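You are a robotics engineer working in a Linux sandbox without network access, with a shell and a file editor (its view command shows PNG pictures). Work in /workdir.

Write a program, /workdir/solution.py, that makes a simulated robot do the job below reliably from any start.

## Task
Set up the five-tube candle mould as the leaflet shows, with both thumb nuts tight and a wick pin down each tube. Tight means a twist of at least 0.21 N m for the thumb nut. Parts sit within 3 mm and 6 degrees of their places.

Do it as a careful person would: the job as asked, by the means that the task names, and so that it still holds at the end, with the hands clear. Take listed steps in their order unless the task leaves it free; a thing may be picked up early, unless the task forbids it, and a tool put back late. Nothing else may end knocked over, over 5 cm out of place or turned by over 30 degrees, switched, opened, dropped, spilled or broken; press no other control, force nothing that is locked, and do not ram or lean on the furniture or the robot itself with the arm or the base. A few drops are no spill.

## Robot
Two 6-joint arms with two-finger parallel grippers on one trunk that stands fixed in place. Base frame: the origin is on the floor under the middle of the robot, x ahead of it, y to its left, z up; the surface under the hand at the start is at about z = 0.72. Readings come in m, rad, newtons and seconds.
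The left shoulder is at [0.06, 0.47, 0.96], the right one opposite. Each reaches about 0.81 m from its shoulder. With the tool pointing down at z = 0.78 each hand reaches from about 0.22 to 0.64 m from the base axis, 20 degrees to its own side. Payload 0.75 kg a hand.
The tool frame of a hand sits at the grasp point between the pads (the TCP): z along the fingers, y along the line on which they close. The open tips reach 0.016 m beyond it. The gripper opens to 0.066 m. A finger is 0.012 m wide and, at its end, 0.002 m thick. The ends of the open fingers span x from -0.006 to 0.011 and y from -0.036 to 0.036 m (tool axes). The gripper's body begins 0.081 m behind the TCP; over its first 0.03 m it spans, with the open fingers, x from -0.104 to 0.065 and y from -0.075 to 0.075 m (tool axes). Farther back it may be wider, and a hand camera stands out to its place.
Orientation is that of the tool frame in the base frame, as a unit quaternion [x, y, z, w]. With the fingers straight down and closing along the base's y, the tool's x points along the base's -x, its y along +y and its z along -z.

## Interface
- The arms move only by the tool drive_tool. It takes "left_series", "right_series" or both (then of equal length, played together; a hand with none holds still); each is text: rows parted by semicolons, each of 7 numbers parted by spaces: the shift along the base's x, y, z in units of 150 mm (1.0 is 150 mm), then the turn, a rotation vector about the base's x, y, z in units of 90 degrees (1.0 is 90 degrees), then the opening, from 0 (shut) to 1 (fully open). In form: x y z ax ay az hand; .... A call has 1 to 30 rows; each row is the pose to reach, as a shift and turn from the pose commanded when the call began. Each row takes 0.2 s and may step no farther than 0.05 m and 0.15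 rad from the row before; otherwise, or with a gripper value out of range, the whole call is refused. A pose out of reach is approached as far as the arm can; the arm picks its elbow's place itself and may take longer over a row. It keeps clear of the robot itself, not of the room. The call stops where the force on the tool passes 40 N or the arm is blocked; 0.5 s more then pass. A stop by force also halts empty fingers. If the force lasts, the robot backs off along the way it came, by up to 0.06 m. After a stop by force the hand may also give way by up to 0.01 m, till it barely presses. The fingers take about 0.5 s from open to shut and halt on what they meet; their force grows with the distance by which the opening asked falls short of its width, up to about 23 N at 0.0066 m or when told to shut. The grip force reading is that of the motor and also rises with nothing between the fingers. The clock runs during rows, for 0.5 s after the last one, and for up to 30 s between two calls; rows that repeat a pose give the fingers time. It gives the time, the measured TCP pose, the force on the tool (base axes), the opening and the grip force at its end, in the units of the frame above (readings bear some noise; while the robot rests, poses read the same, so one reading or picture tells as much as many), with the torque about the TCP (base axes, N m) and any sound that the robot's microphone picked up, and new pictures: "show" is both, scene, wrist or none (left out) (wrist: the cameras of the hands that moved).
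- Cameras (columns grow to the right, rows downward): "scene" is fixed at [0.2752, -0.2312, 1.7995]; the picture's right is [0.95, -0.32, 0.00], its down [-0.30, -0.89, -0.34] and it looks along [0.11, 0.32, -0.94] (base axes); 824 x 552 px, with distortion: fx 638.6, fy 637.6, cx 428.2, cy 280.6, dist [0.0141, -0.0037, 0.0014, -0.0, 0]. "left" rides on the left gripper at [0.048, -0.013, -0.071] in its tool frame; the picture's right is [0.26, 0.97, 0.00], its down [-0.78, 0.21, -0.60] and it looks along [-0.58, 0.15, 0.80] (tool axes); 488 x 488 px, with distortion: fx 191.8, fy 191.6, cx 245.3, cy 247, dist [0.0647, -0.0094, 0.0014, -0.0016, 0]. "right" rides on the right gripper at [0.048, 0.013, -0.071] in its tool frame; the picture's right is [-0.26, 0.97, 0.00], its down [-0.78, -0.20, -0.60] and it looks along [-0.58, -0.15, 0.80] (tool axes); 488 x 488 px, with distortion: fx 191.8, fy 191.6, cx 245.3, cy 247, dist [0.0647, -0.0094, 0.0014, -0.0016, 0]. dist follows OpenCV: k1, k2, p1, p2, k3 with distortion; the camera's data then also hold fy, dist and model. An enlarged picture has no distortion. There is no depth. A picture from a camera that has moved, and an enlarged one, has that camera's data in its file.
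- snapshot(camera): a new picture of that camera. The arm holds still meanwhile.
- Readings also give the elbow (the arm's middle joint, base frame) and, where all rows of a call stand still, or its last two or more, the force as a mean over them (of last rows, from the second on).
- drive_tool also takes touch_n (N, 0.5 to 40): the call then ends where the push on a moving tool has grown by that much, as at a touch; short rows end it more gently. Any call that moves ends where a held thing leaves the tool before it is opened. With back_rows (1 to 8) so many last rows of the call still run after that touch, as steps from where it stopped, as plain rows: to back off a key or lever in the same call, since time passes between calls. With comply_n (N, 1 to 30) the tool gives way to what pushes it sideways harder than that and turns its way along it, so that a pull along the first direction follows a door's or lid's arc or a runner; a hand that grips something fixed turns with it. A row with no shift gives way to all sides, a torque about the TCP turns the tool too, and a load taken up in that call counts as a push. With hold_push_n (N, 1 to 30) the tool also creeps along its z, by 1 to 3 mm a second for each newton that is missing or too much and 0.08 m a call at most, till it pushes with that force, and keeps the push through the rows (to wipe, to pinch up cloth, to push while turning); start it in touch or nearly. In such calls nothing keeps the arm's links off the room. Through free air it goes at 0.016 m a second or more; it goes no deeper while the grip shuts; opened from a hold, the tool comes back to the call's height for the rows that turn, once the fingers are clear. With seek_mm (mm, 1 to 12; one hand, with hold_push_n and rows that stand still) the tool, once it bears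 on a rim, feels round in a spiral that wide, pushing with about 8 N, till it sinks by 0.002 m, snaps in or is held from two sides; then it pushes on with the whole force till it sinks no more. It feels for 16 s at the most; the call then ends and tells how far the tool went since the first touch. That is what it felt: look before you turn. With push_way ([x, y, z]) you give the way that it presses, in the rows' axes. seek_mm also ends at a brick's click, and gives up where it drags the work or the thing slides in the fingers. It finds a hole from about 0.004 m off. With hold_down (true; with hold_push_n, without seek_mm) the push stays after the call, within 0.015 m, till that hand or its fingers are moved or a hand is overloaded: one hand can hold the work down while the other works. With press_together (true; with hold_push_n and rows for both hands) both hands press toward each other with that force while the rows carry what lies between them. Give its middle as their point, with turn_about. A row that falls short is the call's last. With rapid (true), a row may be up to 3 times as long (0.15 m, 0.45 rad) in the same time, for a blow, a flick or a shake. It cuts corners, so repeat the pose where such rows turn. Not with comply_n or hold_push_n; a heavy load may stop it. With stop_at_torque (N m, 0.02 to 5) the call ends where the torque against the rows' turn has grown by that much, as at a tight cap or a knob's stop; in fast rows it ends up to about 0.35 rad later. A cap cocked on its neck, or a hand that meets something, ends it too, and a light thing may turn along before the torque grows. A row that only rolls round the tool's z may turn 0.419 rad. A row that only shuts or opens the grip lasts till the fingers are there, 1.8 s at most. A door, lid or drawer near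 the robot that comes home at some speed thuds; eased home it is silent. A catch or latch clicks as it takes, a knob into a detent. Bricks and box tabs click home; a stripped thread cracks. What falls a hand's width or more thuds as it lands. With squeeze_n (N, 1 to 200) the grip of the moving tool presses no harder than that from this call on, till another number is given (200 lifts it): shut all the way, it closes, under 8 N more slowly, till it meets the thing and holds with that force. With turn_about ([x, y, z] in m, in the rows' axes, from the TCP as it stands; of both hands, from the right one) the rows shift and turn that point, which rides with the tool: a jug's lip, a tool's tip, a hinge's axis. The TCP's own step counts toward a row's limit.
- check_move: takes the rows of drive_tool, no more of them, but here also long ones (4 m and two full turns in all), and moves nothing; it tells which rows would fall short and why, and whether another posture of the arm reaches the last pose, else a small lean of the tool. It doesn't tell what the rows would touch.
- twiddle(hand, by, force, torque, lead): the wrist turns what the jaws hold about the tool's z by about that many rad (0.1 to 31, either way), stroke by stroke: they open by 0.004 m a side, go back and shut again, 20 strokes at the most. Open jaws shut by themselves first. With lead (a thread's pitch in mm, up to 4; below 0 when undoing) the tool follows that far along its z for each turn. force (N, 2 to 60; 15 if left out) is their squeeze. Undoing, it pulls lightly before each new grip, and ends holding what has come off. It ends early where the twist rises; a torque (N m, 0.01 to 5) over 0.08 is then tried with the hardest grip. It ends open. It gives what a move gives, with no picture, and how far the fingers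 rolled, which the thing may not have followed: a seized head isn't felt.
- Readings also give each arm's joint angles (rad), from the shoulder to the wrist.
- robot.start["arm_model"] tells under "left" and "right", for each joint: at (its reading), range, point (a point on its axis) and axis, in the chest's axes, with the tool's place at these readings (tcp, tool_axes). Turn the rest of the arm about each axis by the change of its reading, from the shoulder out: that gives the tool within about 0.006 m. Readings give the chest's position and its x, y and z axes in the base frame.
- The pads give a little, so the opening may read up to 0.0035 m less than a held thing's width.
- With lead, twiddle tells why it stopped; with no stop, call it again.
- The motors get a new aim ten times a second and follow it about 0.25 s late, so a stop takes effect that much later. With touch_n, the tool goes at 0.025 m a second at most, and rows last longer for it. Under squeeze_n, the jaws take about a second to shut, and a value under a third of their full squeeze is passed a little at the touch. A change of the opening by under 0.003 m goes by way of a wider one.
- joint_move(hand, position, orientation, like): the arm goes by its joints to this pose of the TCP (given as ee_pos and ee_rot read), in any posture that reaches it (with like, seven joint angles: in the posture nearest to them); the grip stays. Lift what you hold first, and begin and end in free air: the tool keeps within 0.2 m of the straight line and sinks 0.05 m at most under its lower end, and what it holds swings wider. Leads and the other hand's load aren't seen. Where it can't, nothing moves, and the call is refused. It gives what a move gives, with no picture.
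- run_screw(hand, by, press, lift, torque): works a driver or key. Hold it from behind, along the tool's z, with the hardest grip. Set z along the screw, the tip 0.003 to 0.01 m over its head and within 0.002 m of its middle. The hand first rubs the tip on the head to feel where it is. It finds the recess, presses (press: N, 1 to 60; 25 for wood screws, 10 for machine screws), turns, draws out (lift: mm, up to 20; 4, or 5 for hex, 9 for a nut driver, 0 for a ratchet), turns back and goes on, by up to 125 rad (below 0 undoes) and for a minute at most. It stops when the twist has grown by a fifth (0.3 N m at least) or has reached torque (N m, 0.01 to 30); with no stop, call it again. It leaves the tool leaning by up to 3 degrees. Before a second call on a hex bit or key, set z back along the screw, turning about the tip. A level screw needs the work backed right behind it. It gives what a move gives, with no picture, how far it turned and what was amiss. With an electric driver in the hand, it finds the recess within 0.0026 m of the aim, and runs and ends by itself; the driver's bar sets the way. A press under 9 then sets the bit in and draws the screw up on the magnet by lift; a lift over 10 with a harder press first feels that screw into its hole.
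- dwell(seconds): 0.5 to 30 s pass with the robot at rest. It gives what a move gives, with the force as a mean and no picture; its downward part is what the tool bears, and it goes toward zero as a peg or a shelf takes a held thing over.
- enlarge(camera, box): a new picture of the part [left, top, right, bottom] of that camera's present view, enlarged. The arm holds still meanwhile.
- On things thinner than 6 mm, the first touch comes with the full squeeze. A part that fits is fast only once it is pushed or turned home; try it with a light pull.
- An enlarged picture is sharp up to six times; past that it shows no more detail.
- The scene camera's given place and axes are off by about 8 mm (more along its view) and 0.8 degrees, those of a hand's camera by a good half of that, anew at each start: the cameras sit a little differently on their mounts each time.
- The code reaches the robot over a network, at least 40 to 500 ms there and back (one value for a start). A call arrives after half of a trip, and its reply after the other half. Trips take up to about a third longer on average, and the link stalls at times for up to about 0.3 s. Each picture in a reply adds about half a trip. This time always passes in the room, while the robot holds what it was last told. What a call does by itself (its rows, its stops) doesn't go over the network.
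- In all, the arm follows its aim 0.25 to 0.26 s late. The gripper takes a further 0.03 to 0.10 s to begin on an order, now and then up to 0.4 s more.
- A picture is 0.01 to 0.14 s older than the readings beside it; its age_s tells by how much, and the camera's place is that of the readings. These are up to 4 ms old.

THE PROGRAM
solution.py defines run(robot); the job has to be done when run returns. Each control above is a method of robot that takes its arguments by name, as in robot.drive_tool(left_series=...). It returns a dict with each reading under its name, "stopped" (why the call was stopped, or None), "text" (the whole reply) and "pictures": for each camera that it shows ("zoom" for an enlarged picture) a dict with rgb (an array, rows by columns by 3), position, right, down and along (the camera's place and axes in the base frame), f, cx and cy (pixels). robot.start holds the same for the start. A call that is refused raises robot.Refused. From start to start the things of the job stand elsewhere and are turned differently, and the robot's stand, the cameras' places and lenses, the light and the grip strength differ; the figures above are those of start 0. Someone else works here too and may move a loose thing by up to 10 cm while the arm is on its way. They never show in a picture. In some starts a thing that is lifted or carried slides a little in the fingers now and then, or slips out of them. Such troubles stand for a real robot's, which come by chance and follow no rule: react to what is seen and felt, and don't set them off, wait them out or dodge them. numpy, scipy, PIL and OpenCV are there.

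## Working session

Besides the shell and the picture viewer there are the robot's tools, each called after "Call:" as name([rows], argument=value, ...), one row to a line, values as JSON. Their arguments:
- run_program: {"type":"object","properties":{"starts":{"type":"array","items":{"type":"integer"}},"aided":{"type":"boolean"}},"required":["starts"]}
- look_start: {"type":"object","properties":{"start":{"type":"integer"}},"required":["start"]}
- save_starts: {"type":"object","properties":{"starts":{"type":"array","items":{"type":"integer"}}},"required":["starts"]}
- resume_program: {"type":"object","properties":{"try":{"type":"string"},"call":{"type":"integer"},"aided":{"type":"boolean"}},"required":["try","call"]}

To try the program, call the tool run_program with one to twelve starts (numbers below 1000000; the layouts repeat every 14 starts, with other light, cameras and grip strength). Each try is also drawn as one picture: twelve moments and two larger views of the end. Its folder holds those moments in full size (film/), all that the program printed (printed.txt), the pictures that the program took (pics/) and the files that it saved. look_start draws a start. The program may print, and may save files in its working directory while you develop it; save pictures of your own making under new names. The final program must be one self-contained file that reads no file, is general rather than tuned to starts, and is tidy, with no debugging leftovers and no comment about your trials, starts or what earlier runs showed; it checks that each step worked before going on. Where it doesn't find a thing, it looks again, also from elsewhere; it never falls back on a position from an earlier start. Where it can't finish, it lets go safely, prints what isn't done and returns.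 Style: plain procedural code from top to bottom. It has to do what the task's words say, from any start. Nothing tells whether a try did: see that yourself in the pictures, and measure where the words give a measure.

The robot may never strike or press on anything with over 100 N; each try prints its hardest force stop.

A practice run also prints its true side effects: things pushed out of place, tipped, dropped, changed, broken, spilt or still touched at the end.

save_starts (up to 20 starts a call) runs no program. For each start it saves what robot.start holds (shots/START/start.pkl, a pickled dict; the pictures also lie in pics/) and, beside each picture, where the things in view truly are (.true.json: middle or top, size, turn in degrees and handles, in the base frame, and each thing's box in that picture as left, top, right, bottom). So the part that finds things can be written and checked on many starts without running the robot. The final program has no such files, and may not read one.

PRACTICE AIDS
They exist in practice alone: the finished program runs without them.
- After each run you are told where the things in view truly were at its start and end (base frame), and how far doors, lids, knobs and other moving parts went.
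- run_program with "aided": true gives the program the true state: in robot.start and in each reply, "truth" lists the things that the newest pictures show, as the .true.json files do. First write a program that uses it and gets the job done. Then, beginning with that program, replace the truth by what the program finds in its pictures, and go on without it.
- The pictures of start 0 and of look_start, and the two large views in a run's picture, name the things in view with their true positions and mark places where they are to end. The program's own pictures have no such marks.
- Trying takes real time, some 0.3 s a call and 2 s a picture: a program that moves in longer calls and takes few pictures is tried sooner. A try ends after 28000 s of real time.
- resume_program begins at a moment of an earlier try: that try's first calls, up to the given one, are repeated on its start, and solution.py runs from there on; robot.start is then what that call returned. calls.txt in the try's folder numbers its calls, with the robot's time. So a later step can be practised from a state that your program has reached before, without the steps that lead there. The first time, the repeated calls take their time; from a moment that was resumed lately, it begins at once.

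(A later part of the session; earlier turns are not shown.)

```bash
cd /workdir && wc -l src/*.py && cat src/10_core.py src/40_robot.py src/45_move.py
```

```text
  139 src/10_core.py
  140 src/20_shapes.py
  167 src/30_fit.py
  148 src/40_robot.py
  219 src/45_move.py
  286 src/50_find.py
   97 src/60_calibrate.py
  291 src/70_plan.py
  381 src/80_handle.py
  135 src/90_run.py
 2003 total
"""Set up the five-tube candle mould: seals, tubes, trough, wick bar, thumb nuts, wick pins.

The program calibrates both arms and all cameras on the mould base, finds each part by fitting
its edges to the pictures, and sets it in under the eye of the hand's camera.
Lengths are in mm, angles in rad, and poses are 4 x 4 matrices in the robot's base frame.
"""
import cv2
import numpy as np
from numpy.linalg import inv, norm
from scipy.ndimage import maximum_filter
from scipy.optimize import least_squares
from scipy.spatial import ConvexHull
from scipy.spatial.transform import Rotation

DEG = np.pi / 180
HANDS = ("left", "right")
SIDE = {"left": -1, "right": 1}
FULL_GAP, EMPTY_GAP = 66.0, 1.0
CLEAR_HEIGHT = 175.0
LEAFLET_X = 660.0        # the leaflet leans at the far side of the table, from here on
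STAND_EDGE = (192, 846)  # x and z of the front edge of the robot's own stand, with a margin
UP = np.array([0.0, 0.0, 1.0])

WORLD = {}   # the robot, its last readings, the table height, the scene camera's correction
ARM = {}     # for each hand: link lengths, calibration, what it was last told, what it holds
THINGS = []  # what is on the table: dicts with kind, pose and, once set in, slot


class Trouble(Exception):
    """A step did not work."""


# ---------------------------------------------------------------- poses

def shift(x=0.0, y=0.0, z=0.0):
    p = np.stack(np.broadcast_arrays(x, y, z), -1)
    T = np.tile(np.eye(4), p.shape[:-1] + (1, 1))
    T[..., :3, 3] = p
    return T


def turn(axis, angle):
    i, j = {"x": (1, 2), "y": (2, 0), "z": (0, 1)}[axis]
    T = np.tile(np.eye(4), np.shape(angle) + (1, 1))
    T[..., i, i] = T[..., j, j] = np.cos(angle)
    T[..., j, i] = np.sin(angle)
    T[..., i, j] = -np.sin(angle)
    return T


def to_pose(x):
    """Pose from a shift and a rotation vector."""
    T = shift(*x[:3])
    T[:3, :3] = Rotation.from_rotvec(x[3:6]).as_matrix()
    return T


def to_vector(T):
    return np.r_[T[:3, 3], Rotation.from_matrix(T[:3, :3]).as_rotvec()]


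def apply(T, points):
    return np.asarray(points, float) @ T[:3, :3].T + T[:3, 3]


def adjoint(T):
    A = np.zeros((6, 6))
    A[:3, :3] = A[3:, 3:] = T[:3, :3]
    A[:3, 3:] = np.cross(T[:3, 3], T[:3, :3].T).T
    return A


def spread(x, y, z, about_x, about_y, about_z, frame=np.eye(4)):
    """Covariance of a pose from deviations in mm and degrees, taken in a frame given in the part's own."""
    A = adjoint(frame) * [x, y, z, about_x * DEG, about_y * DEG, about_z * DEG]
    return A @ A.T


def yaw_of(T):
    return np.arctan2(T[1, 0], T[0, 0])


def lean_of(T):
    return np.arccos(np.clip(T[2, 2], -1, 1))


def upright(T):
    return shift(*T[:3, 3]) @ turn("z", yaw_of(T))


# ---------------------------------------------------------------- kinematics

DOWN = turn("y", np.pi)
LINK_TO_TOOL = turn("y", np.pi / 2)
JOINT_LOW = np.array([-0.9, -0.9, 0.42, -1.6, 0.1, -2.95])
JOINT_HIGH = np.array([1.8, 1.21, 2.6, 1.6, 2.1, 2.95])


def links(hand, q):
    """Poses of the elbow, the wrist and the tool for joint angles q[..., 6]."""
    arm, s = ARM[hand], SIDE[hand]
    q = np.moveaxis(np.asarray(q, float), -1, 0)
    elbow = shift(*arm["shoulder"]) @ turn("z", s * q[0]) @ turn("y", q[1] + arm["crook"]) @ shift(z=arm["upper"])
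    wrist = elbow @ turn("y", q[2] - arm["crook"] - np.pi / 2) @ shift(x=arm["fore"])
    tool = wrist @ turn("x", s * q[3]) @ turn("y", q[4]) @ turn("x", s * q[5]) @ shift(x=arm["hand"]) @ LINK_TO_TOOL
    return elbow, wrist, tool


def forward(hand, q):
    return links(hand, q)[2]


def inverse(hand, T):
    """Joint angles, elbow up, for tool poses T[..., 4, 4]."""
    arm, s = ARM[hand], SIDE[hand]
    a, b = arm["upper"], arm["fore"]
    w = T[..., :3, 3] - T[..., :3, 2] * arm["hand"] - arm["shoulder"]
    d = np.clip(norm(w, axis=-1), 50, a + b - 1e-6)
    azimuth = np.arctan2(w[..., 1], w[..., 0])
    rise = np.arctan2(w[..., 2], norm(w[..., :2], axis=-1))
    q1 = np.pi / 2 - rise - np.arccos((a * a + d * d - b * b) / (2 * a * d)) - arm["crook"]
    q2 = np.pi - np.arccos((a * a + b * b - d * d) / (2 * a * b)) + arm["crook"]
    M = turn("y", np.pi / 2 - q1 - q2) @ turn("z", -azimuth) @ T @ LINK_TO_TOOL.T
    return np.stack([s * azimuth, q1, q2, s * np.arctan2(M[..., 1, 0], -M[..., 2, 0]),
                     np.arccos(np.clip(M[..., 0, 0], -1, 1)), s * np.arctan2(M[..., 0, 1], M[..., 0, 2])], -1)


def joint_room(hand, q):
    """How far true joint angles stay inside their range; negative where they leave it."""
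    read = q - ARM[hand]["offset"]
    return np.minimum(read - JOINT_LOW, JOINT_HIGH - read).min(-1)


def jacobian(hand, q):
    """Motion of the tool, in its own axes, for a turn of each joint."""
    D = inv(forward(hand, q)) @ forward(hand, q + 1e-5 * np.eye(6))
    return np.array([D[:, 0, 3], D[:, 1, 3], D[:, 2, 3], D[:, 2, 1], D[:, 0, 2], D[:, 1, 0]]) / 1e-5


# ---------------------------------------------------------------- readings and pictures

def call(control, **arguments):
    reply = getattr(WORLD["robot"], control)(**arguments)
    WORLD["readings"].update(reply)
    return reply


def camera_pose(data):
    T = shift(*np.array(data["position"]) * 1000)
    T[:3, :3] = Rotation.from_matrix(np.c_[data["right"], data["down"], data["along"]]).as_matrix()
    return T


def read_joints(hand):
    """The motors' angles, sharpened by the finer reading of the tool's position."""
    readings = WORLD["readings"]
    q = np.delete(readings[hand + "_joint angles"], 2)
    T = shift(*np.array(readings[hand + "_ee_pos"]) * 1000)
    T[:3, :3] = Rotation.from_quat(readings[hand + "_ee_rot"]).as_matrix()
    weight = np.array([20, 20, 20, 1500, 1500, 1500])
    J = jacobian(hand, q) * weight[:, None]
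    return q + np.linalg.solve(J.T @ J + 2500 ** 2 * np.eye(6), J.T @ (to_vector(inv(forward(hand, q)) @ T) * weight))


def joints(hand):
    """The calibrated joint angles."""
    return read_joints(hand) + ARM[hand]["offset"]


def tool_pose(hand):
    return forward(hand, joints(hand))


def hand_camera(hand, read):
    arm = ARM[hand]
    return forward(hand, read + arm["offset"]) @ arm["mount"] @ arm["remount"]


def finger_gap(hand):
    return WORLD["readings"][hand + "_finger_gap"] * 1000


def set_up(robot):
    start = robot.start
    THINGS.clear()
    WORLD.clear()
    WORLD.update(robot=robot, readings=dict(start), table=720.0, scene=camera_pose(start["pictures"]["scene"]),
                 lost=[], setbacks=0, random=np.random.default_rng(0))
    chest = np.round(start["chest position"], 3) * 1000
    for hand in HANDS:
        model = start["arm_model"][hand]
        shoulder, elbow, wrist, tcp = (np.array(p) * 1000 + chest for p in
                                       (model["point"][1], model["point"][3], model["point"][5], model["tcp"]))
        upper = elbow - shoulder
        outward = turn("z", SIDE[hand] * model["at"][0])[:3, 0]
        arm = ARM[hand] = {"shoulder": shoulder, "upper": norm(upper), "fore": norm(wrist - elbow),
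                           "hand": norm(tcp - wrist), "crook": np.arctan2(upper @ outward, upper[2]) - model["at"][1],
                           "offset": np.zeros(6), "remount": np.eye(4), "slack": np.zeros(6),
                           "gap": FULL_GAP, "held": None, "parked": False}
        arm["aim"] = read_joints(hand)
        arm["mount"] = inv(forward(hand, arm["aim"])) @ camera_pose(start["pictures"][hand])


def limb(a, b, radius):
    corners = radius * np.array([(x, y, z) for x in (-1, 1) for y in (-1, 1) for z in (-1, 1)])
    return hull(np.vstack([a + corners, b + corners]))


def robot_screens(camera):
    """The parts of the robot that may hide something from a camera, as pose, solids and margin."""
    screens = []
    for hand in HANDS:
        elbow, wrist, tool = links(hand, joints(hand))
        solids = [hull(piece) for piece in hand_pieces(finger_gap(hand))]
        if camera == hand:
            screens.append((tool, solids[:4], 1.2))
        else:
            limbs = [limb(elbow[:3, 3], wrist[:3, 3], 32), limb(ARM[hand]["shoulder"], elbow[:3, 3], 36)]
            screens += [(tool, solids, 4), (np.eye(4), limbs, 4)]
    return screens


def enlarged(camera, box):
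    data = call("enlarge", camera=camera, box=[int(round(v)) for v in box])["pictures"]["zoom"]
    pic = {"rgb": data["rgb"], "f": data["f"], "centre": np.array([data["cx"], data["cy"]]) - 0.5,
           "pose": WORLD["scene"], "screens": robot_screens(camera)}
    if camera in HANDS:
        arm = ARM[camera]
        pic["read"] = inverse(camera, camera_pose(data) @ inv(arm["mount"]))
        pic["tool"] = forward(camera, pic["read"] + arm["offset"])
        pic["pose"] = hand_camera(camera, pic["read"])
    return pic


def lens_pixels(camera, points):
    """Where points lie in a camera's plain picture, and that picture's size."""
    lens = WORLD["robot"].start["pictures"][camera]
    pose = WORLD["scene"] if camera == "scene" else hand_camera(camera, read_joints(camera))
    Q = apply(inv(pose), points)
    xy = np.clip(Q[:, :2] / np.maximum(Q[:, 2:], 1.0), -1.4, 1.4)
    k1, k2 = lens.get("dist", (0, 0))[:2]
    r2 = (xy ** 2).sum(1, keepdims=True)
    return xy * (1 + k1 * r2 + k2 * r2 ** 2) * lens["f"] + [lens["cx"], lens["cy"]], np.array(lens["rgb"].shape[1::-1])


def look_at(camera, points, margin):
    """A picture enlarged as far as it still shows the points with margin mm round them."""
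    around = margin * np.vstack([np.eye(3), -np.eye(3)])
    pixels, size = lens_pixels(camera, (np.reshape(points, (-1, 1, 3)) + around).reshape(-1, 3))
    pixels = np.clip(pixels, 0, size)
    half = size / 2 * np.clip((np.ptp(pixels, axis=0) / size).max(), 1 / 6, 1.0 if camera == "scene" else 0.72)
    middle = np.clip((pixels.min(0) + pixels.max(0)) / 2, half, size - half)
    return enlarged(camera, np.r_[middle - half, middle + half])


def points_of(kind, T):
    return apply(T, outline(SHAPES[kind], np.array([0.0, 500.0, 0.0]))[:, :3])


def mosaic(camera, points, across):
    """One sharp picture of the points, joined from enlarged tiles that are brought to one exposure."""
    pixels, size = lens_pixels(camera, points)
    plain = call("snapshot", camera=camera)["pictures"][camera]["rgb"]
    span, tiles = size / across * 1.1, []
    for cell in np.unique(pixels * across // size, axis=0):
        if ((cell >= 0) & (cell < across)).all():
            corner = cell / (across - 1) * (size - span)
            left, top, right, bottom = np.r_[corner, corner + span].astype(int)
            tile = enlarged(camera, (left, top, right, bottom))
            gain = np.median(plain[top:bottom, left:right]) / max(np.median(tile["rgb"]), 1)
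            tiles.append(dict(tile, rgb=cv2.convertScaleAbs(tile["rgb"], alpha=gain)))
    return joined(tiles)


def joined(tiles):
    f = np.mean([t["f"] for t in tiles])
    low = np.min([-t["centre"] * f / t["f"] for t in tiles], 0)
    high = np.max([(t["rgb"].shape[1::-1] - t["centre"]) * f / t["f"] for t in tiles], 0)
    size = tuple(int(v) for v in high - low)
    rgb = np.zeros(size[::-1] + (3,), np.uint8)
    for t in tiles:
        M = np.c_[np.eye(2) * f / t["f"], -t["centre"] * f / t["f"] - low]
        covered = cv2.warpAffine(np.ones(t["rgb"].shape[:2], np.uint8), M, size, flags=cv2.INTER_NEAREST) > 0
        rgb[covered] = cv2.warpAffine(t["rgb"], M, size, flags=cv2.INTER_CUBIC, borderMode=cv2.BORDER_REPLICATE)[covered]
    return dict(tiles[-1], rgb=rgb, f=f, centre=-low)


# ---------------------------------------------------------------- moving
# The joints sag under the arm's weight and stick within a band about their command. Each arm keeps
# "aim", the motor angles it should now have, and "slack", the side of that band each joint is on.

def droop(hand, q):
    """How far each joint's command must lead against gravity, and half the width of its friction band."""
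    elbow, wrist, tool = links(hand, np.vstack([q, q + 1e-4 * np.eye(6)]))
    energy = 9.81e-3 * (0.9 * elbow[:, 2, 3] + 0.41 * wrist[:, 2, 3] + 0.75 * (tool @ [-20, 0, -110, 1])[:, 2])
    load = (energy[1:] - energy[0]) / 1e-4
    return (np.array([0, 2.5 * load[1] - 2, -10.5, 12 * load[3], 11 * load[4], 0]) / 1000,
            np.array([4, 2.5 + 1.25 * abs(load[1]), 5.2, 1.2, 0.8, 3]) / 1000)


def aimed_pose(hand):
    return forward(hand, ARM[hand]["aim"] + ARM[hand]["offset"])


def take_bearings(hand):
    """Reckon the next move from where the arm is read to be."""
    ARM[hand]["aim"] = read_joints(hand)


def drive(hand, path, **options):
    """Run through a series of joint angles. Gives why the robot stopped short, or None."""
    arm = ARM[hand]
    commands = []
    for q in np.vstack([arm["aim"], path - arm["offset"]]):
        arm["slack"] = np.clip(arm["slack"] + (q - arm["aim"]) / 0.0005, -1, 1)
        arm["aim"] = q
        lead, band = droop(hand, q)
        commands.append(forward(hand, q + lead + arm["slack"] * band))
    for first in range(0, len(path), 30):
        origin, rows = commands[first], []
        for T in commands[first + 1:first + 31]:
            row = np.r_[(T - origin)[:3, 3] / 150, to_vector(T @ inv(origin))[3:] / (np.pi / 2), arm["gap"] / FULL_GAP]
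            rows.append(" ".join("%.6f" % v for v in row))
        stopped = call("drive_tool", **{hand + "_series": "; ".join(rows)}, **options)["stopped"]
        if arm["held"] and finger_gap(hand) < EMPTY_GAP:
            thing, arm["held"] = arm["held"], None
            forget(thing)
            raise Trouble("the %s has left the fingers" % thing["kind"])
        if stopped:
            take_bearings(hand)
            return stopped
    return None


def eased(rows):
    """Fractions of a way that would take so many rows at full pace, with a gentle start and end."""
    n = int(np.ceil(rows + 1e-6))
    steps = np.r_[0.4, np.ones(n - 1), 0.5, 0.15] if n > 1 else np.ones(1)
    return np.cumsum(steps) / steps.sum()


def slide(hand, goal, pace, **options):
    """Move the tool in a straight line, pace mm a row."""
    start = aimed_pose(hand)
    way = to_vector(inv(start) @ goal)
    poses = [start @ to_pose(way * s) for s in eased(max(norm(way[:3]) / pace, norm(way[3:]) / 0.08))]
    return drive(hand, inverse(hand, np.array(poses)), **options)


def go(hand, goal, pace=25):
    """A straight move through free air."""
    for near_enough in (9, 18):
        take_bearings(hand)
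        stopped = slide(hand, goal, pace)
        if stopped:
            raise Trouble("the %s arm was stopped: %s" % (hand, stopped))
        if norm((goal - tool_pose(hand))[:3, 3]) < near_enough:
            return
    raise Trouble("the %s arm is held back" % hand)


def level_miss(tool, goal, points):
    return (apply(goal, points) - apply(tool, points))[:, :2]


def height_over(hand, goal, points):
    return (apply(tool_pose(hand), points) - apply(goal, points))[:, 2].mean()


def wrist_turn(hand, q, points, wanted):
    """The turn of the wrist joints alone that moves points of the tool sideways as wanted."""
    J = np.array([level_miss(forward(hand, q), T, points).ravel() for T in forward(hand, q + 1e-4 * np.eye(6)[3:])]) / 1e-4
    return np.r_[0, 0, 0, np.linalg.solve(J @ J.T + np.diag([400, 400, 4000]), J @ np.ravel(wanted))]


def step_down(hand, goal, points, height, within):
    """Sink to a height over the goal while the wrist, whose joints stick least, keeps points of the tool in line."""
    take_bearings(hand)
    q = joints(hand)
    miss = level_miss(forward(hand, q), goal, points)
    if norm(miss, axis=1).max() > within:
        q += 0.85 * wrist_turn(hand, q, points, miss)
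    tool = forward(hand, q)
    drop = (apply(tool, points) - apply(goal, points))[:, 2].mean() - height
    return slide(hand, shift(z=0 if -2.4 < drop < 0.7 else -drop) @ tool, 4)


def way_out(tool):
    """Upward within the plane between the fingers, for each tool pose."""
    way = UP - tool[..., 2:3, 1] * tool[..., :3, 1]
    return way / norm(way, axis=-1, keepdims=True)


def line_up(hand, goal, points, height, within, way=UP):
    """Come down to a height over the goal, with points of the tool straight over their places."""
    for back in (10, 5):
        go(hand, shift(*UP * height + way * back) @ goal, 8)
        if norm(level_miss(tool_pose(hand), goal, points).mean(0)) < 1.8:
            break
    bent = 0.0
    for i in range(30):
        miss = norm(level_miss(tool_pose(hand), goal, points), axis=1).max()
        above = height_over(hand, goal, points) - height
        if miss < within * (1 + i / 10) and above < 1.2 + i / 15:
            return
        step_down(hand, goal, points, height + np.clip(above, 0, min(miss, 2)) * (i < 4), 0.8 * within)
        bent = max(bent + (tool_pose(hand) - aimed_pose(hand))[2, 3] - 1, 0)
        if bent > 9:
            break
    raise Trouble("the %s hand does not get to its place" % hand)


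def wiggle(hand, points, radius):
    """Move points of the tool once round a small circle; the second of two lags, so that the part also swivels."""
    take_bearings(hand)
    q = joints(hand)
    path = []
    for i, size in enumerate(radius * np.r_[0.5, np.ones(9), 0.5, 0]):
        angles = i * np.pi / 4 + radius * (1 + np.arange(len(points)))
        path.append(q + wrist_turn(hand, q, points, size * np.c_[np.cos(angles), np.sin(angles)]))
    return drive(hand, np.array(path))


def lower(hand, goal, points, free=(0, 0)):
    """Ease down to the goal, faster between the free heights, and wiggle where the part catches.

    The soft arm presses with about 1 N for each mm that it is bent. Gives the height reached.
    """
    height, bent, radius = height_over(hand, goal, points), 0.0, 1.5
    while height > -8 and (bent < 4 or height > 2.2 and radius < 5):
        if bent < 4:
            step = 12 if free[0] + 12 < height < free[1] and bent < 1.5 else min(4, 6 - bent)
            stopped = step_down(hand, goal, points, height - step, 0.7 if bent < 1.5 else np.inf)
        else:
            step, stopped = 0, wiggle(hand, points, radius)
            radius += 0.7
        sunk = height - height_over(hand, goal, points)
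        height, bent = height - sunk, max(bent + step - sunk, 0)
        if sunk > 2.5:
            bent, radius = min(bent, max(step - sunk, 0)), 1.5
        if stopped:
            break
    return height


def grip(hand, gap, **options):
    """Set the fingers' opening, and give the opening that they reach."""
    arm = ARM[hand]
    arm["gap"] = min(gap, FULL_GAP)
    drive(hand, np.tile(arm["aim"] + arm["offset"], (2, 1)), **options)
    return finger_gap(hand)


def lowest(poses, gap, load=()):
    """Height over the table of the lowest point of a hand and its load, for each tool pose."""
    points = np.vstack(hand_pieces(gap) + [np.reshape(load, (-1, 3))])
    return (poses[..., 2, :3] @ points.T).min(-1) + poses[..., 2, 3] - WORLD["table"]


def raised(poses, gap, load=()):
    """The tool poses, lifted as far as needed to pass over everything on the table."""
    return shift(z=np.maximum(CLEAR_HEIGHT - lowest(poses, gap, load), 0)) @ poses


def load_points(hand):
    held = ARM[hand]["held"]
    return points_of(held["kind"], held["in_hand"]) if held else ()


def rise(hand):
    if ARM[hand]["gap"] == 0 and not ARM[hand]["held"]:
        grip(hand, finger_gap(hand) + 10)
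    now = tool_pose(hand)
    goal = raised(now, ARM[hand]["gap"], load_points(hand))
    if goal[2, 3] > now[2, 3] + 6:
        go(hand, goal)


def travel(hand, goal):
    """Rise clear, and swing to the goal or to the clear pose straight above it."""
    ARM[hand]["parked"] = False
    rise(hand)
    take_bearings(hand)
    gap, load = ARM[hand]["gap"], load_points(hand)
    start, end = joints(hand), inverse(hand, raised(goal, gap, load))
    path = inverse(hand, raised(forward(hand, np.linspace(start, end, 60)), gap, load))
    path = np.vstack([start, np.clip(path, JOINT_LOW + ARM[hand]["offset"], JOINT_HIGH + ARM[hand]["offset"])])
    poses = forward(hand, path)
    steps = np.array([to_vector(D) for D in inv(poses[:-1]) @ poses[1:]])
    rows = np.r_[0, np.cumsum(np.maximum(norm(steps[:, :3], axis=1) / 28, norm(steps[:, 3:], axis=1) / 0.1))]
    at = eased(rows[-1]) * rows[-1]
    stopped = drive(hand, np.array([np.interp(at, rows, angles) for angles in path.T]).T)
    if stopped:
        raise Trouble("the %s arm was stopped: %s" % (hand, stopped))


def park(hand):
    """Fold the arm in, out of the scene camera's way; a loaded hand stays over the table."""
    if not ARM[hand]["parked"]:
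        if ARM[hand]["held"]:
            travel(hand, shift(280, -400 * SIDE[hand], 950) @ DOWN)
        else:
            travel(hand, shift(60, -200 * SIDE[hand], 1000) @ turn("z", SIDE[hand] * np.pi / 2) @ DOWN)
        ARM[hand]["parked"] = True
```

```bash
cd /workdir && cat src/70_plan.py src/90_run.py
```

```text
# ---------------------------------------------------------------- planning how to take and set a part
# For each part: where along the base it goes and at what height, how far it slides into its seat and how
# well it must be lined up for that, its width between the fingers, and the height at which the pads take it.

PARTS = {
    "seal": {"slots": SOCKETS, "seat": 10, "depth": 7, "play": 0.5, "width": 26, "hold": 15.5},
    "tube": {"slots": SOCKETS, "seat": 28, "depth": 12, "play": 0.5, "width": 24, "hold": 62},
    "trough": {"slots": (0,), "seat": 102.6, "depth": 45.5, "play": 0.7, "width": 48, "hold": 11},
    "bar": {"slots": (0,), "seat": 112.6, "depth": 35.5, "play": 0.7, "width": 18, "hold": 17},
    "nut": {"slots": POSTS, "seat": 134.6, "depth": 5.5, "play": 0.5, "width": 27.5, "hold": 9.5},
    "pin": {"slots": SOCKETS, "seat": 28.6, "depth": 106, "play": 0.9, "width": 13, "hold": 116},
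}
THREAD, PITCH, TIGHT = 8.0, 1.25, 0.21
PAD = np.array([3.0, 0.0, 10.0])
TAKE_ROOM, LEAVE_ROOM = 14, 7


def slot_pose(kind, slot):
    return base_pose() @ shift(slot, 0, PARTS[kind]["seat"])


def grasps(kind):
    """Tool poses in the part's frame that take it, and how awkward each is. A pin's tip has to stay in view."""
    if COUNT[kind] == 1:
        rolls = range(-32, 33, 8) if kind == "bar" else range(-12, 13, 4)
        ways = [(x, 0, tilt, roll) for x in range(-80, 81, 20) for tilt in range(-42, 43, 7) for roll in rolls]
    else:
        tilts = range(-48, 7, 3) if kind == "pin" else range(-56, 57, 4)
        ways = [(0, higher, tilt, 0) for tilt in tilts for higher in ((0, 9) if kind in ("seal", "tube") else (0,))]
    x, higher, tilt, roll = np.array(ways, float).T
    height = PARTS[kind]["hold"] + higher + np.abs(tilt) / 30 + np.abs(roll) / 4 * (kind == "trough")
    poses = shift(x, 0, height) @ turn("x", roll * DEG) @ turn("y", tilt * DEG) @ DOWN @ shift(*-PAD)
    return poses, (x / (18 if kind == "bar" else 12)) ** 2 + higher + (tilt / 20) ** 2 + np.abs(roll) / 4


def spins(kind):
    return turn("z", np.arange(0, 360, 180 if COUNT[kind] == 1 else 10) * DEG)


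def clearance(hand, tool, gap, things):
    """The gap between the hand or forearm at each tool pose and the things on the table."""
    pieces = hand_pieces(gap)
    solids, corners = [hull(piece) for piece in pieces], np.vstack(pieces)
    points = np.vstack([points_of(t["kind"], t["pose"]) for t in things])
    points = points[np.unique(points // 3, axis=0, return_index=True)[1]]
    points = points[points[:, 2] > WORLD["table"] + 5]
    tall = points[points[:, 2] > WORLD["table"] + 100]
    elbows, wrists, _ = links(hand, inverse(hand, tool))
    gaps = []
    for T, elbow, wrist in zip(tool, elbows[:, :3, 3], wrists[:, :3, 3]):
        local = apply(inv(T), points)
        local = local[(np.abs(local - [-19, 0, -92]) < [105, 95, 128]).all(1)]
        gap = min((local @ s[:, :3].T + s[:, 3]).max(1).min(initial=20) for s in solids)
        along = np.clip((tall - wrist) @ (elbow - wrist) / norm(elbow - wrist) ** 2, 0, 1)
        forearm = norm(tall - wrist - np.outer(along, elbow - wrist), axis=1).min() - 45
        body = apply(T, corners[corners[:, 2] < -65]) - [0, 0, WORLD["table"]]
        leaflet = (max(LEAFLET_X, T[0, 3] + 20) + 0.7 * body[:, 2] - body[:, 0]).min()
        stand = (apply(T, corners)[:, ::2] - STAND_EDGE).max(1).min()
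        gaps.append(min(gap, forearm, leaflet, stand, (body[:, 2].min() - 12) / 3))
    return np.array(gaps)


def pose_costs(hand, tool, kind, grasp, room, things, spare=1.0):
    """How bad each tool pose is for reach and clearance; infinite where it leaves less than spare mm.

    After repeated setbacks the costs are stirred, so that another way gets tried.
    """
    gap = PARTS[kind]["width"] + room
    high = raised(tool, gap, () if grasp is None else points_of(kind, inv(grasp)))
    q, q_high = inverse(hand, tool), inverse(hand, shift(z=10) @ high)
    reach = np.minimum(joint_room(hand, q), joint_room(hand, q_high))
    usable = (reach > 0.03 * spare) & (np.abs(q - q_high).max(1) < 1.5) & (lowest(tool, gap) > spare)
    costs = np.full(len(tool), np.inf)
    if usable.any():
        free = clearance(hand, tool[usable], gap, things)
        if np.abs(tool[:, 2, 1]).max() > 0.1:
            free = np.minimum(free, clearance(hand, (shift(*22 * way_out(tool).T) @ tool)[usable], gap, things))
        cramped = np.maximum(9 - free, 0) ** 2 / 6 + 8 * np.maximum(0.25 - reach[usable], 0)
        costs[usable] = np.where(free > spare, cramped + 0.1 * np.abs(q[usable][:, [3, 5]]).sum(1), np.inf)
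    return costs + max(WORLD["setbacks"] - 1, 0) * WORLD["random"].uniform(0, 2, len(costs))


def plan(kind, source, target, things):
    """The best way for one hand to carry a part from one pose to another among these things."""
    best = {"cost": np.inf}
    poses, awkward = grasps(kind)
    for i in np.argsort(awkward):
        for hand in HANDS:
            if awkward[i] < best["cost"]:
                take, leave = source @ spins(kind) @ poses[i], target @ spins(kind) @ poses[i]
                if (joint_room(hand, inverse(hand, leave)) > 0).any():
                    taking = pose_costs(hand, take, kind, poses[i], TAKE_ROOM, things)
                    if awkward[i] + taking.min() < best["cost"]:
                        leaving = pose_costs(hand, shift(z=3) @ leave, kind, poses[i], LEAVE_ROOM, things)
                        cost = awkward[i] + taking.min() + leaving.min()
                        if cost < best["cost"]:
                            best = {"cost": cost, "hand": hand, "take": take[taking.argmin()]}
    return best


def leave_pose(hand, target):
    """The best tool pose that sets the held part at the target, as it now lies in the fingers, or None."""
    thing = ARM[hand]["held"]
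    grasp = inv(thing["in_hand"])
    tools = target @ spins(thing["kind"]) @ grasp
    costs = pose_costs(hand, shift(z=3) @ tools, thing["kind"], grasp, LEAVE_ROOM, besides(thing), -1.5)
    return tools[costs.argmin()] if costs.min() < np.inf else None


def plan_strokes(slot):
    """The hand, its grasp, and the angles from and to which it can best turn a nut on its post."""
    best = (-np.inf,)
    for hand in HANDS:
        for grasp, awkward in zip(*grasps("nut")):
            grasp = shift(z=0.5) @ grasp @ shift(x=PAD[0])
            tools = slot_pose("nut", slot) @ spins("nut") @ grasp
            usable = pose_costs(hand, shift(z=4) @ tools, "nut", grasp, TAKE_ROOM, [t for t in THINGS if t["kind"] != "nut"]) < np.inf
            q = inverse(hand, tools)
            onward = usable & np.roll(usable, -1) & (np.abs(np.roll(q, -1, 0) - q).max(1) < 0.45)
            for first in np.flatnonzero(onward):
                steps = min(np.roll(onward, -first).argmin(), 28)
                if steps / (1 + awkward / 4) > best[0]:
                    best = (steps / (1 + awkward / 4), hand, grasp, (first + steps) * 10 * DEG, first * 10 * DEG)
    if len(best) == 1:
        raise Trouble("no hand can turn the nut")
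    return best[1:]


def free_spots(thing, hands, n):
    """Poses on bare table, well clear of other things, that the given hands reach most easily."""
    kind, step = thing["kind"], 5.0
    view, points = top_view(WORLD["overview"], WORLD["table"], step)
    inside = (points[..., 0] > 205) & (points[..., 0] < 630) & (np.abs(points[..., 1] - 40) < 460)
    tint = np.diff(np.log(view + 4.0), axis=2)
    bare = inside & (norm(tint - np.median(tint[inside], 0), axis=2) < 0.2) & (view.max(2) > 15)
    low, tall = bare.astype("u1"), np.ones(bare.shape, "u1")
    for other in besides(thing):
        corners = points_of(other["kind"], other["pose"])
        cells = cv2.convexHull(((corners - points[0, 0])[:, 1::-1] / step).round().astype("i4"))
        cv2.fillConvexPoly(tall if corners[:, 2].max() > WORLD["table"] + 60 else low, cells, 0)
    low, tall = (cv2.distanceTransform(mask, cv2.DIST_L2, 5) * step for mask in (low, tall))
    far = sum(np.maximum(np.abs(norm(points[..., :2] - ARM[hand]["shoulder"][:2], axis=2) - 410) - 110, 0) for hand in hands)
    spots = []
    for yaw in np.arange(0, 180, 15 if COUNT[kind] == 1 else 180) * DEG:
        footprint = np.zeros((61, 61), "u1")
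        cells = (points_of(kind, turn("z", yaw))[:, 1::-1] / step + 30).round().astype("i4")
        cv2.fillConvexPoly(footprint, cv2.convexHull(cells), 1)
        to_low, to_tall = cv2.erode(low, footprint), cv2.erode(tall, footprint)
        merit = np.minimum(to_low, 45) + np.minimum(to_tall, 60) + np.minimum(tall, 115) - far / 2
        merit = np.where(np.minimum(to_low, to_tall) >= 20, merit - norm(points - thing["pose"][:3, 3], axis=2) / 50, -1e3)
        for cell in map(tuple, np.argwhere((merit == maximum_filter(merit, 9)) & (merit > -1e3))):
            spots.append((merit[cell], shift(*points[cell]) @ turn("z", yaw)))
    return [pose for _, pose in sorted(spots, key=lambda spot: -spot[0])[:n]]


def open_slots(kind):
    taken = [t["slot"] for t in of_kind(kind)]
    return sorted((s for s in PARTS[kind]["slots"] if s not in taken), key=lambda s: slot_pose(kind, s)[1, 3])


def halts_for(thing, hands):
    """Places, each with its slot, where a part can be left for a while. A pin can only stand in a hole of the bar."""
    if thing["kind"] == "pin":
        return [(slot_pose("pin", slot), slot) for slot in open_slots("pin")]
    return [(spot, None) for spot in free_spots(thing, hands, 8)]


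def plan_halt(thing, target, later=()):
    """The best way to set a part down so that it can be taken from there to the target."""
    kind, best = thing["kind"], {"cost": np.inf}
    for spot, slot in halts_for(thing, {nearest_hand(thing["pose"]), nearest_hand(target)}):
        onward = plan(kind, spot, target, besides(thing) + list(later))["cost"]
        if onward < best["cost"]:
            first = plan(kind, thing["pose"], spot, besides(thing))
            if first["cost"] + onward < best["cost"]:
                best = dict(first, cost=first["cost"] + onward, spot=spot, slot=slot)
    return best


def in_the_way(thing):
    """The loose parts without which a hand would get at this one."""
    kind, pose = thing["kind"], thing["pose"]
    kept, movable, blocking = [], [], []
    for other in sorted(besides(thing), key=lambda t: -norm((t["pose"] - pose)[:2, 3])):
        near = norm(points_of(other["kind"], other["pose"]) - pose[:3, 3], axis=1).min() < 230
        (movable if near and other["slot"] is None and other["kind"] in PARTS else kept).append(other)
    if plan(kind, pose, pose, kept)["cost"] < np.inf:
        for other in movable:
            (kept if plan(kind, pose, pose, kept + [other])["cost"] < np.inf else blocking).append(other)
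    return blocking


def plan_drag(nut):
    """A pin, the way to take it, and the tool poses in which it hooks the nut and draws it to where a hand gets at it."""
    crowd = np.vstack([points_of(t["kind"], t["pose"]) for t in besides(nut)])[:, :2]
    for length in (60, 90, 120, 160):
        best = (np.inf,)
        for angle in np.arange(0, 360, 15) * DEG:
            steps = np.linspace(0, length, 8)
            path = shift(steps * np.cos(angle), steps * np.sin(angle)) @ upright(nut["pose"])
            if norm(crowd - path[1:, None, :2, 3], axis=2).min() < 22 or path[-1, 0, 3] > max(path[0, 0, 3] + 20, 640):
                continue
            onward = plan("nut", path[-1], path[-1], besides(nut))["cost"]
            for pin in loose("pin") if onward < min(best[0], 16) else ():
                way = plan("pin", pin["pose"], path[0], besides(pin))
                if way["cost"] < np.inf:
                    grasp = inv(pin["pose"]) @ way["take"]
                    tools = shift(z=3) @ path[:, None] @ spins("pin") @ grasp
                    costs = np.max([pose_costs(way["hand"], row, "pin", grasp, 0, besides(pin)) for row in tools], 0)
                    if onward + way["cost"] + costs.min() < best[0]:
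                        best = (onward + way["cost"] + costs.min(), pin, way, tools[[0, -1], costs.argmin()])
        if len(best) > 1:
            return best[1:]
    raise Trouble("no hand gets at the nut")


def fallen_grasps(thing):
    """The ways to pick up a fallen part: hand, tool pose in the part's frame and cost."""
    kind, gap = thing["kind"], PARTS[thing["kind"]]["width"] + TAKE_ROOM
    rest, _, holds = RESTS[kind][thing["rest"]]
    yaws = range(0, 360, 30 if COUNT[kind] > 1 and rest[2, 2] < -0.5 else 180)
    x, z, yaw, roll, tilt = np.array([(*hold, yaw, roll, tilt) for hold in holds for yaw in yaws
                                      for roll in range(-32, 33, 8) for tilt in range(-48, 49, 8)], float).T
    tools = thing["pose"] @ inv(rest) @ shift(x, 0, z) @ turn("z", yaw * DEG)
    tools = tools @ turn("x", roll * DEG) @ turn("y", tilt * DEG) @ DOWN @ shift(*-PAD)
    lift = np.maximum(1.1 - lowest(tools, gap), 0)
    usable = lift < 4.5
    tools, awkward = (shift(z=lift) @ tools)[usable], (lift + np.abs(roll) / 3 + (x / 45) ** 2)[usable]
    return [(hand, inv(thing["pose"]) @ tool, cost) for hand in HANDS for tool, cost in
            zip(tools, awkward + pose_costs(hand, tools, kind, None, TAKE_ROOM, besides(thing))) if cost < np.inf]


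def hands_apart(first, second, gap):
    """The least gap between two hands at these tool poses while either backs off."""
    pieces = [np.array(piece) for piece in hand_pieces(gap)]
    points = np.vstack([np.linspace(piece[:, None], piece[None], 12).reshape(-1, 3) for piece in pieces])
    points = points[np.unique(points // 2, axis=0, return_index=True)[1]]
    poses = [inv(first @ shift(z=-a)) @ second @ shift(z=-b) for a, b in ((0, 0), (0, 20), (0, 45), (20, 0), (45, 0))]
    points = np.vstack([apply(T, points) for T in poses + [inv(poses[0])]])
    return min((points @ s[:, :3].T + s[:, 3]).max(1).min() for s in map(hull, pieces))


def stand_off(hand, tool):
    return shift(y=-130 * SIDE[hand]) @ tool


def meeting_poses(kind, left, right):
    """Poses in the air in which the hands may hold a part with these two grasps, and the joints' room in each."""
    up = -(left + right)[:3, 2]
    ahead = np.cross(((left - right) @ [0, 0, -200, 1])[:3], up)
    between = shift(*(left + right)[:3, 3] / 2)
    between[:3, :3] = np.transpose([axis / norm(axis) for axis in (ahead, np.cross(up, ahead), up)])
    x, y, z, yaw, pitch, roll = WORLD["random"].uniform((260, -80, 200, -1, -0.9, -0.4), (520, 80, 440, 1, 0.3, 0.4), (1500, 6)).T
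    poses = shift(x, y, WORLD["table"] + z) @ turn("z", yaw) @ turn("y", pitch) @ turn("x", roll) @ inv(between)
    room = np.ones(len(poses))
    for hand, grasp in zip(HANDS, (left, right)):
        tools = np.array([poses @ grasp, poses @ grasp @ shift(z=-50)])
        q = inverse(hand, np.concatenate([tools, stand_off(hand, tools)]))
        fine = (np.ptp(q, axis=0).max(1) < 1) & (lowest(tools, FULL_GAP, points_of(kind, inv(grasp))).min(0) > CLEAR_HEIGHT)
        room = np.minimum(room, np.where(fine, joint_room(hand, q).min(0), -1))
    return poses, room


def plan_pass(thing):
    """How one hand picks up a fallen part, and where and how the other takes it over to set it upright."""
    kind, best = thing["kind"], {"cost": np.inf}
    givings, (poses, awkward) = fallen_grasps(thing), grasps(kind)
    halts, leavings = {hand: halts_for(thing, {hand, nearest_hand(base_pose())}) for hand in HANDS}, {}
    if not givings:
        return best
    odds = np.exp(-np.array([cost for _, _, cost in givings]) / 3), np.exp(-awkward / 3)
    for i, j in zip(*(WORLD["random"].choice(len(p), 600, p=p / p.sum()) for p in odds)):
        giver, given, cost = givings[i]
        taker, taken = HANDS[giver == "left"], WORLD["random"].choice(spins(kind)) @ poses[j]
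        cost += awkward[j]
        if cost < best["cost"] and -0.65 < given[:3, 2] @ taken[:3, 2] < 0.6:
            if (taker, j) not in leavings:
                leavings[taker, j] = [pose_costs(taker, shift(z=3) @ spot @ spins(kind) @ poses[j], kind, poses[j], LEAVE_ROOM,
                                                 besides(thing)).min() for spot, _ in halts[taker]] + [np.inf]
            apart = hands_apart(given, taken, PARTS[kind]["width"] + TAKE_ROOM)
            cost += min(leavings[taker, j]) + max(22 - apart, 0) / 2
            if cost < best["cost"] and apart > 3:
                meetings, room = meeting_poses(kind, *((given, taken) if giver == "left" else (taken, given)))
                cost += 25 * max(0.3 - room.max(), 0)
                if cost < best["cost"] and room.max() > 0.05:
                    spot, slot = halts[taker][np.argmin(leavings[taker, j])]
                    best = {"cost": cost, "giver": giver, "given": given, "hand": taker, "taken": taken,
                            "meeting": meetings[room.argmax()], "spot": spot, "slot": slot}
    return best


# ---------------------------------------------------------------- the job

def has_entered(thing, slot):
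    off = inv(aim_for(thing["kind"], slot)) @ thing["pose"]
    return norm(off[:2, 3]) < 4 and -12 < off[2, 3] < PARTS[thing["kind"]]["depth"] - 2 and lean_of(off) < 8 * DEG


def leave_at_halt(thing, way):
    if way["slot"] is None:
        return set_down(way["hand"], way["spot"])
    next_slot = open_slots(thing["kind"])[-1]
    set_in(way["hand"], way["slot"])
    if way["slot"] != next_slot:
        thing["slot"] = None


def move_to_halt(thing, way):
    take(way["hand"], thing, way["take"])
    leave_at_halt(thing, way)


def stand_up(thing):
    """Set a fallen part upright again."""
    locate(thing)
    way = plan_pass(thing)
    if way["cost"] == np.inf:
        forget(thing)
        raise Trouble("the hands can't stand the fallen %s up" % thing["kind"])
    take(way["giver"], thing, thing["pose"] @ way["given"])
    pass_over(thing, way)
    leave_at_halt(thing, way)


def make_room(thing):
    """Deal with a part that no hand can bring to its place."""
    look_closer(thing["pose"][:3, 3])
    blocking = in_the_way(thing)
    for other in blocking:
        if other["kind"] != "pin":
            halt = plan_halt(other, slot_pose(other["kind"], open_slots(other["kind"])[-1]))
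            if halt["cost"] < np.inf:
                return move_to_halt(other, halt)
    if thing["kind"] == "nut" and plan("nut", thing["pose"], thing["pose"], besides(thing))["cost"] == np.inf:
        return drag_out(thing)
    raise Trouble("no hand can bring the %s to its place" % thing["kind"])


def fit_one(kind):
    """Bring one more part of this kind into the mould, or at least nearer to it."""
    things = sorted(loose(kind), key=lambda t: -t["pose"][1, 3])
    things = [t for t in things if on_mould(kind, t["pose"])] or things
    if not things:
        raise Trouble("no %s is in sight" % kind)
    slots = open_slots(kind)[::-1]
    for slot in slots:
        if kind not in ("seal", "pin") and has_entered(things[0], slot):
            return screw_down(things[0], slot) if kind == "nut" else push_home(things[0], slot)
    pairs = [(t, slots[0]) for t in things] if kind == "pin" else zip(things, slots)
    ways = [(plan(kind, t["pose"], slot_pose(kind, slot), besides(t)), t, slot) for t, slot in pairs]
    for way, thing, slot in sorted(ways, key=lambda w: w[0]["cost"]):
        if way["cost"] > (25 if kind == "pin" else 10):
            halt = plan_halt(thing, slot_pose(kind, slot))
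            if halt["cost"] + 3 < way["cost"]:
                return move_to_halt(thing, halt)
        if way["cost"] < np.inf:
            take(way["hand"], thing, way["take"])
            return set_in(way["hand"], slot)
    make_room(things[0])


def lay_ready():
    """Move the trough, the bar and the nuts clear while the hands can still get at them past the mould."""
    later = [{"kind": "tube", "pose": slot_pose("tube", slot)} for slot in SOCKETS]
    for thing in loose("trough") + loose("bar") + loose("nut"):
        kind = thing["kind"]
        target = thing["pose"] if kind == "nut" else slot_pose(kind, 0)
        cost = plan(kind, thing["pose"], target, besides(thing) + later)["cost"]
        if cost > (25 if kind == "nut" else 10):
            halt = plan_halt(thing, slot_pose(kind, open_slots(kind)[0]), later)
            if halt["cost"] < cost:
                move_to_halt(thing, halt)
        if kind != "nut":
            later.append({"kind": kind, "pose": target})


def parts_to_fit():
    return [kind for kind in PARTS for _ in range(COUNT[kind] - len(of_kind(kind)) + len(loose(kind)))]


def next_step():
    kind = parts_to_fit()[0]
    if not THINGS:
        calibrate()
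    if WORLD.get("surveyed for") != kind:
        survey()
        WORLD["surveyed for"] = kind
    for hand in HANDS:
        held = ARM[hand]["held"]
        if held and held["kind"] == kind == "pin" and not held["rest"] and WORLD["setbacks"] % 2:
            for slot in open_slots(kind)[::-1]:
                if leave_pose(hand, slot_pose(kind, slot)) is not None:
                    return leave_at_halt(held, {"hand": hand, "slot": slot})
        if held:
            put_down(hand)
    for thing in loose():
        if thing["rest"] and (thing["kind"] != "pin" or kind == "pin"):
            stand_up(thing)
    if kind == "tube" and len(open_slots(kind)) == COUNT[kind]:
        lay_ready()
    if open_slots(kind):
        fit_one(kind)


def run(robot):
    set_up(robot)
    steps_in_vain = 0
    while parts_to_fit() and steps_in_vain < 12:
        before = len(parts_to_fit())
        try:
            next_step()
        except (Trouble, robot.Refused) as trouble:
            print("Setback:", trouble)
            WORLD["setbacks"] += 1
            WORLD["surveyed for"] = None
        steps_in_vain += 1
        if len(parts_to_fit()) < before:
            steps_in_vain = WORLD["setbacks"] = 0
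    for clear in (put_down, put_down, park):
        for hand in HANDS:
            try:
                if ARM[hand]["held"] or clear is park:
                    clear(hand)
            except (Trouble, robot.Refused) as trouble:
                print("Setback:", trouble)
    print("Not done; still to be fitted: " + ", ".join(parts_to_fit()) if parts_to_fit() else "The mould is set up.")
```

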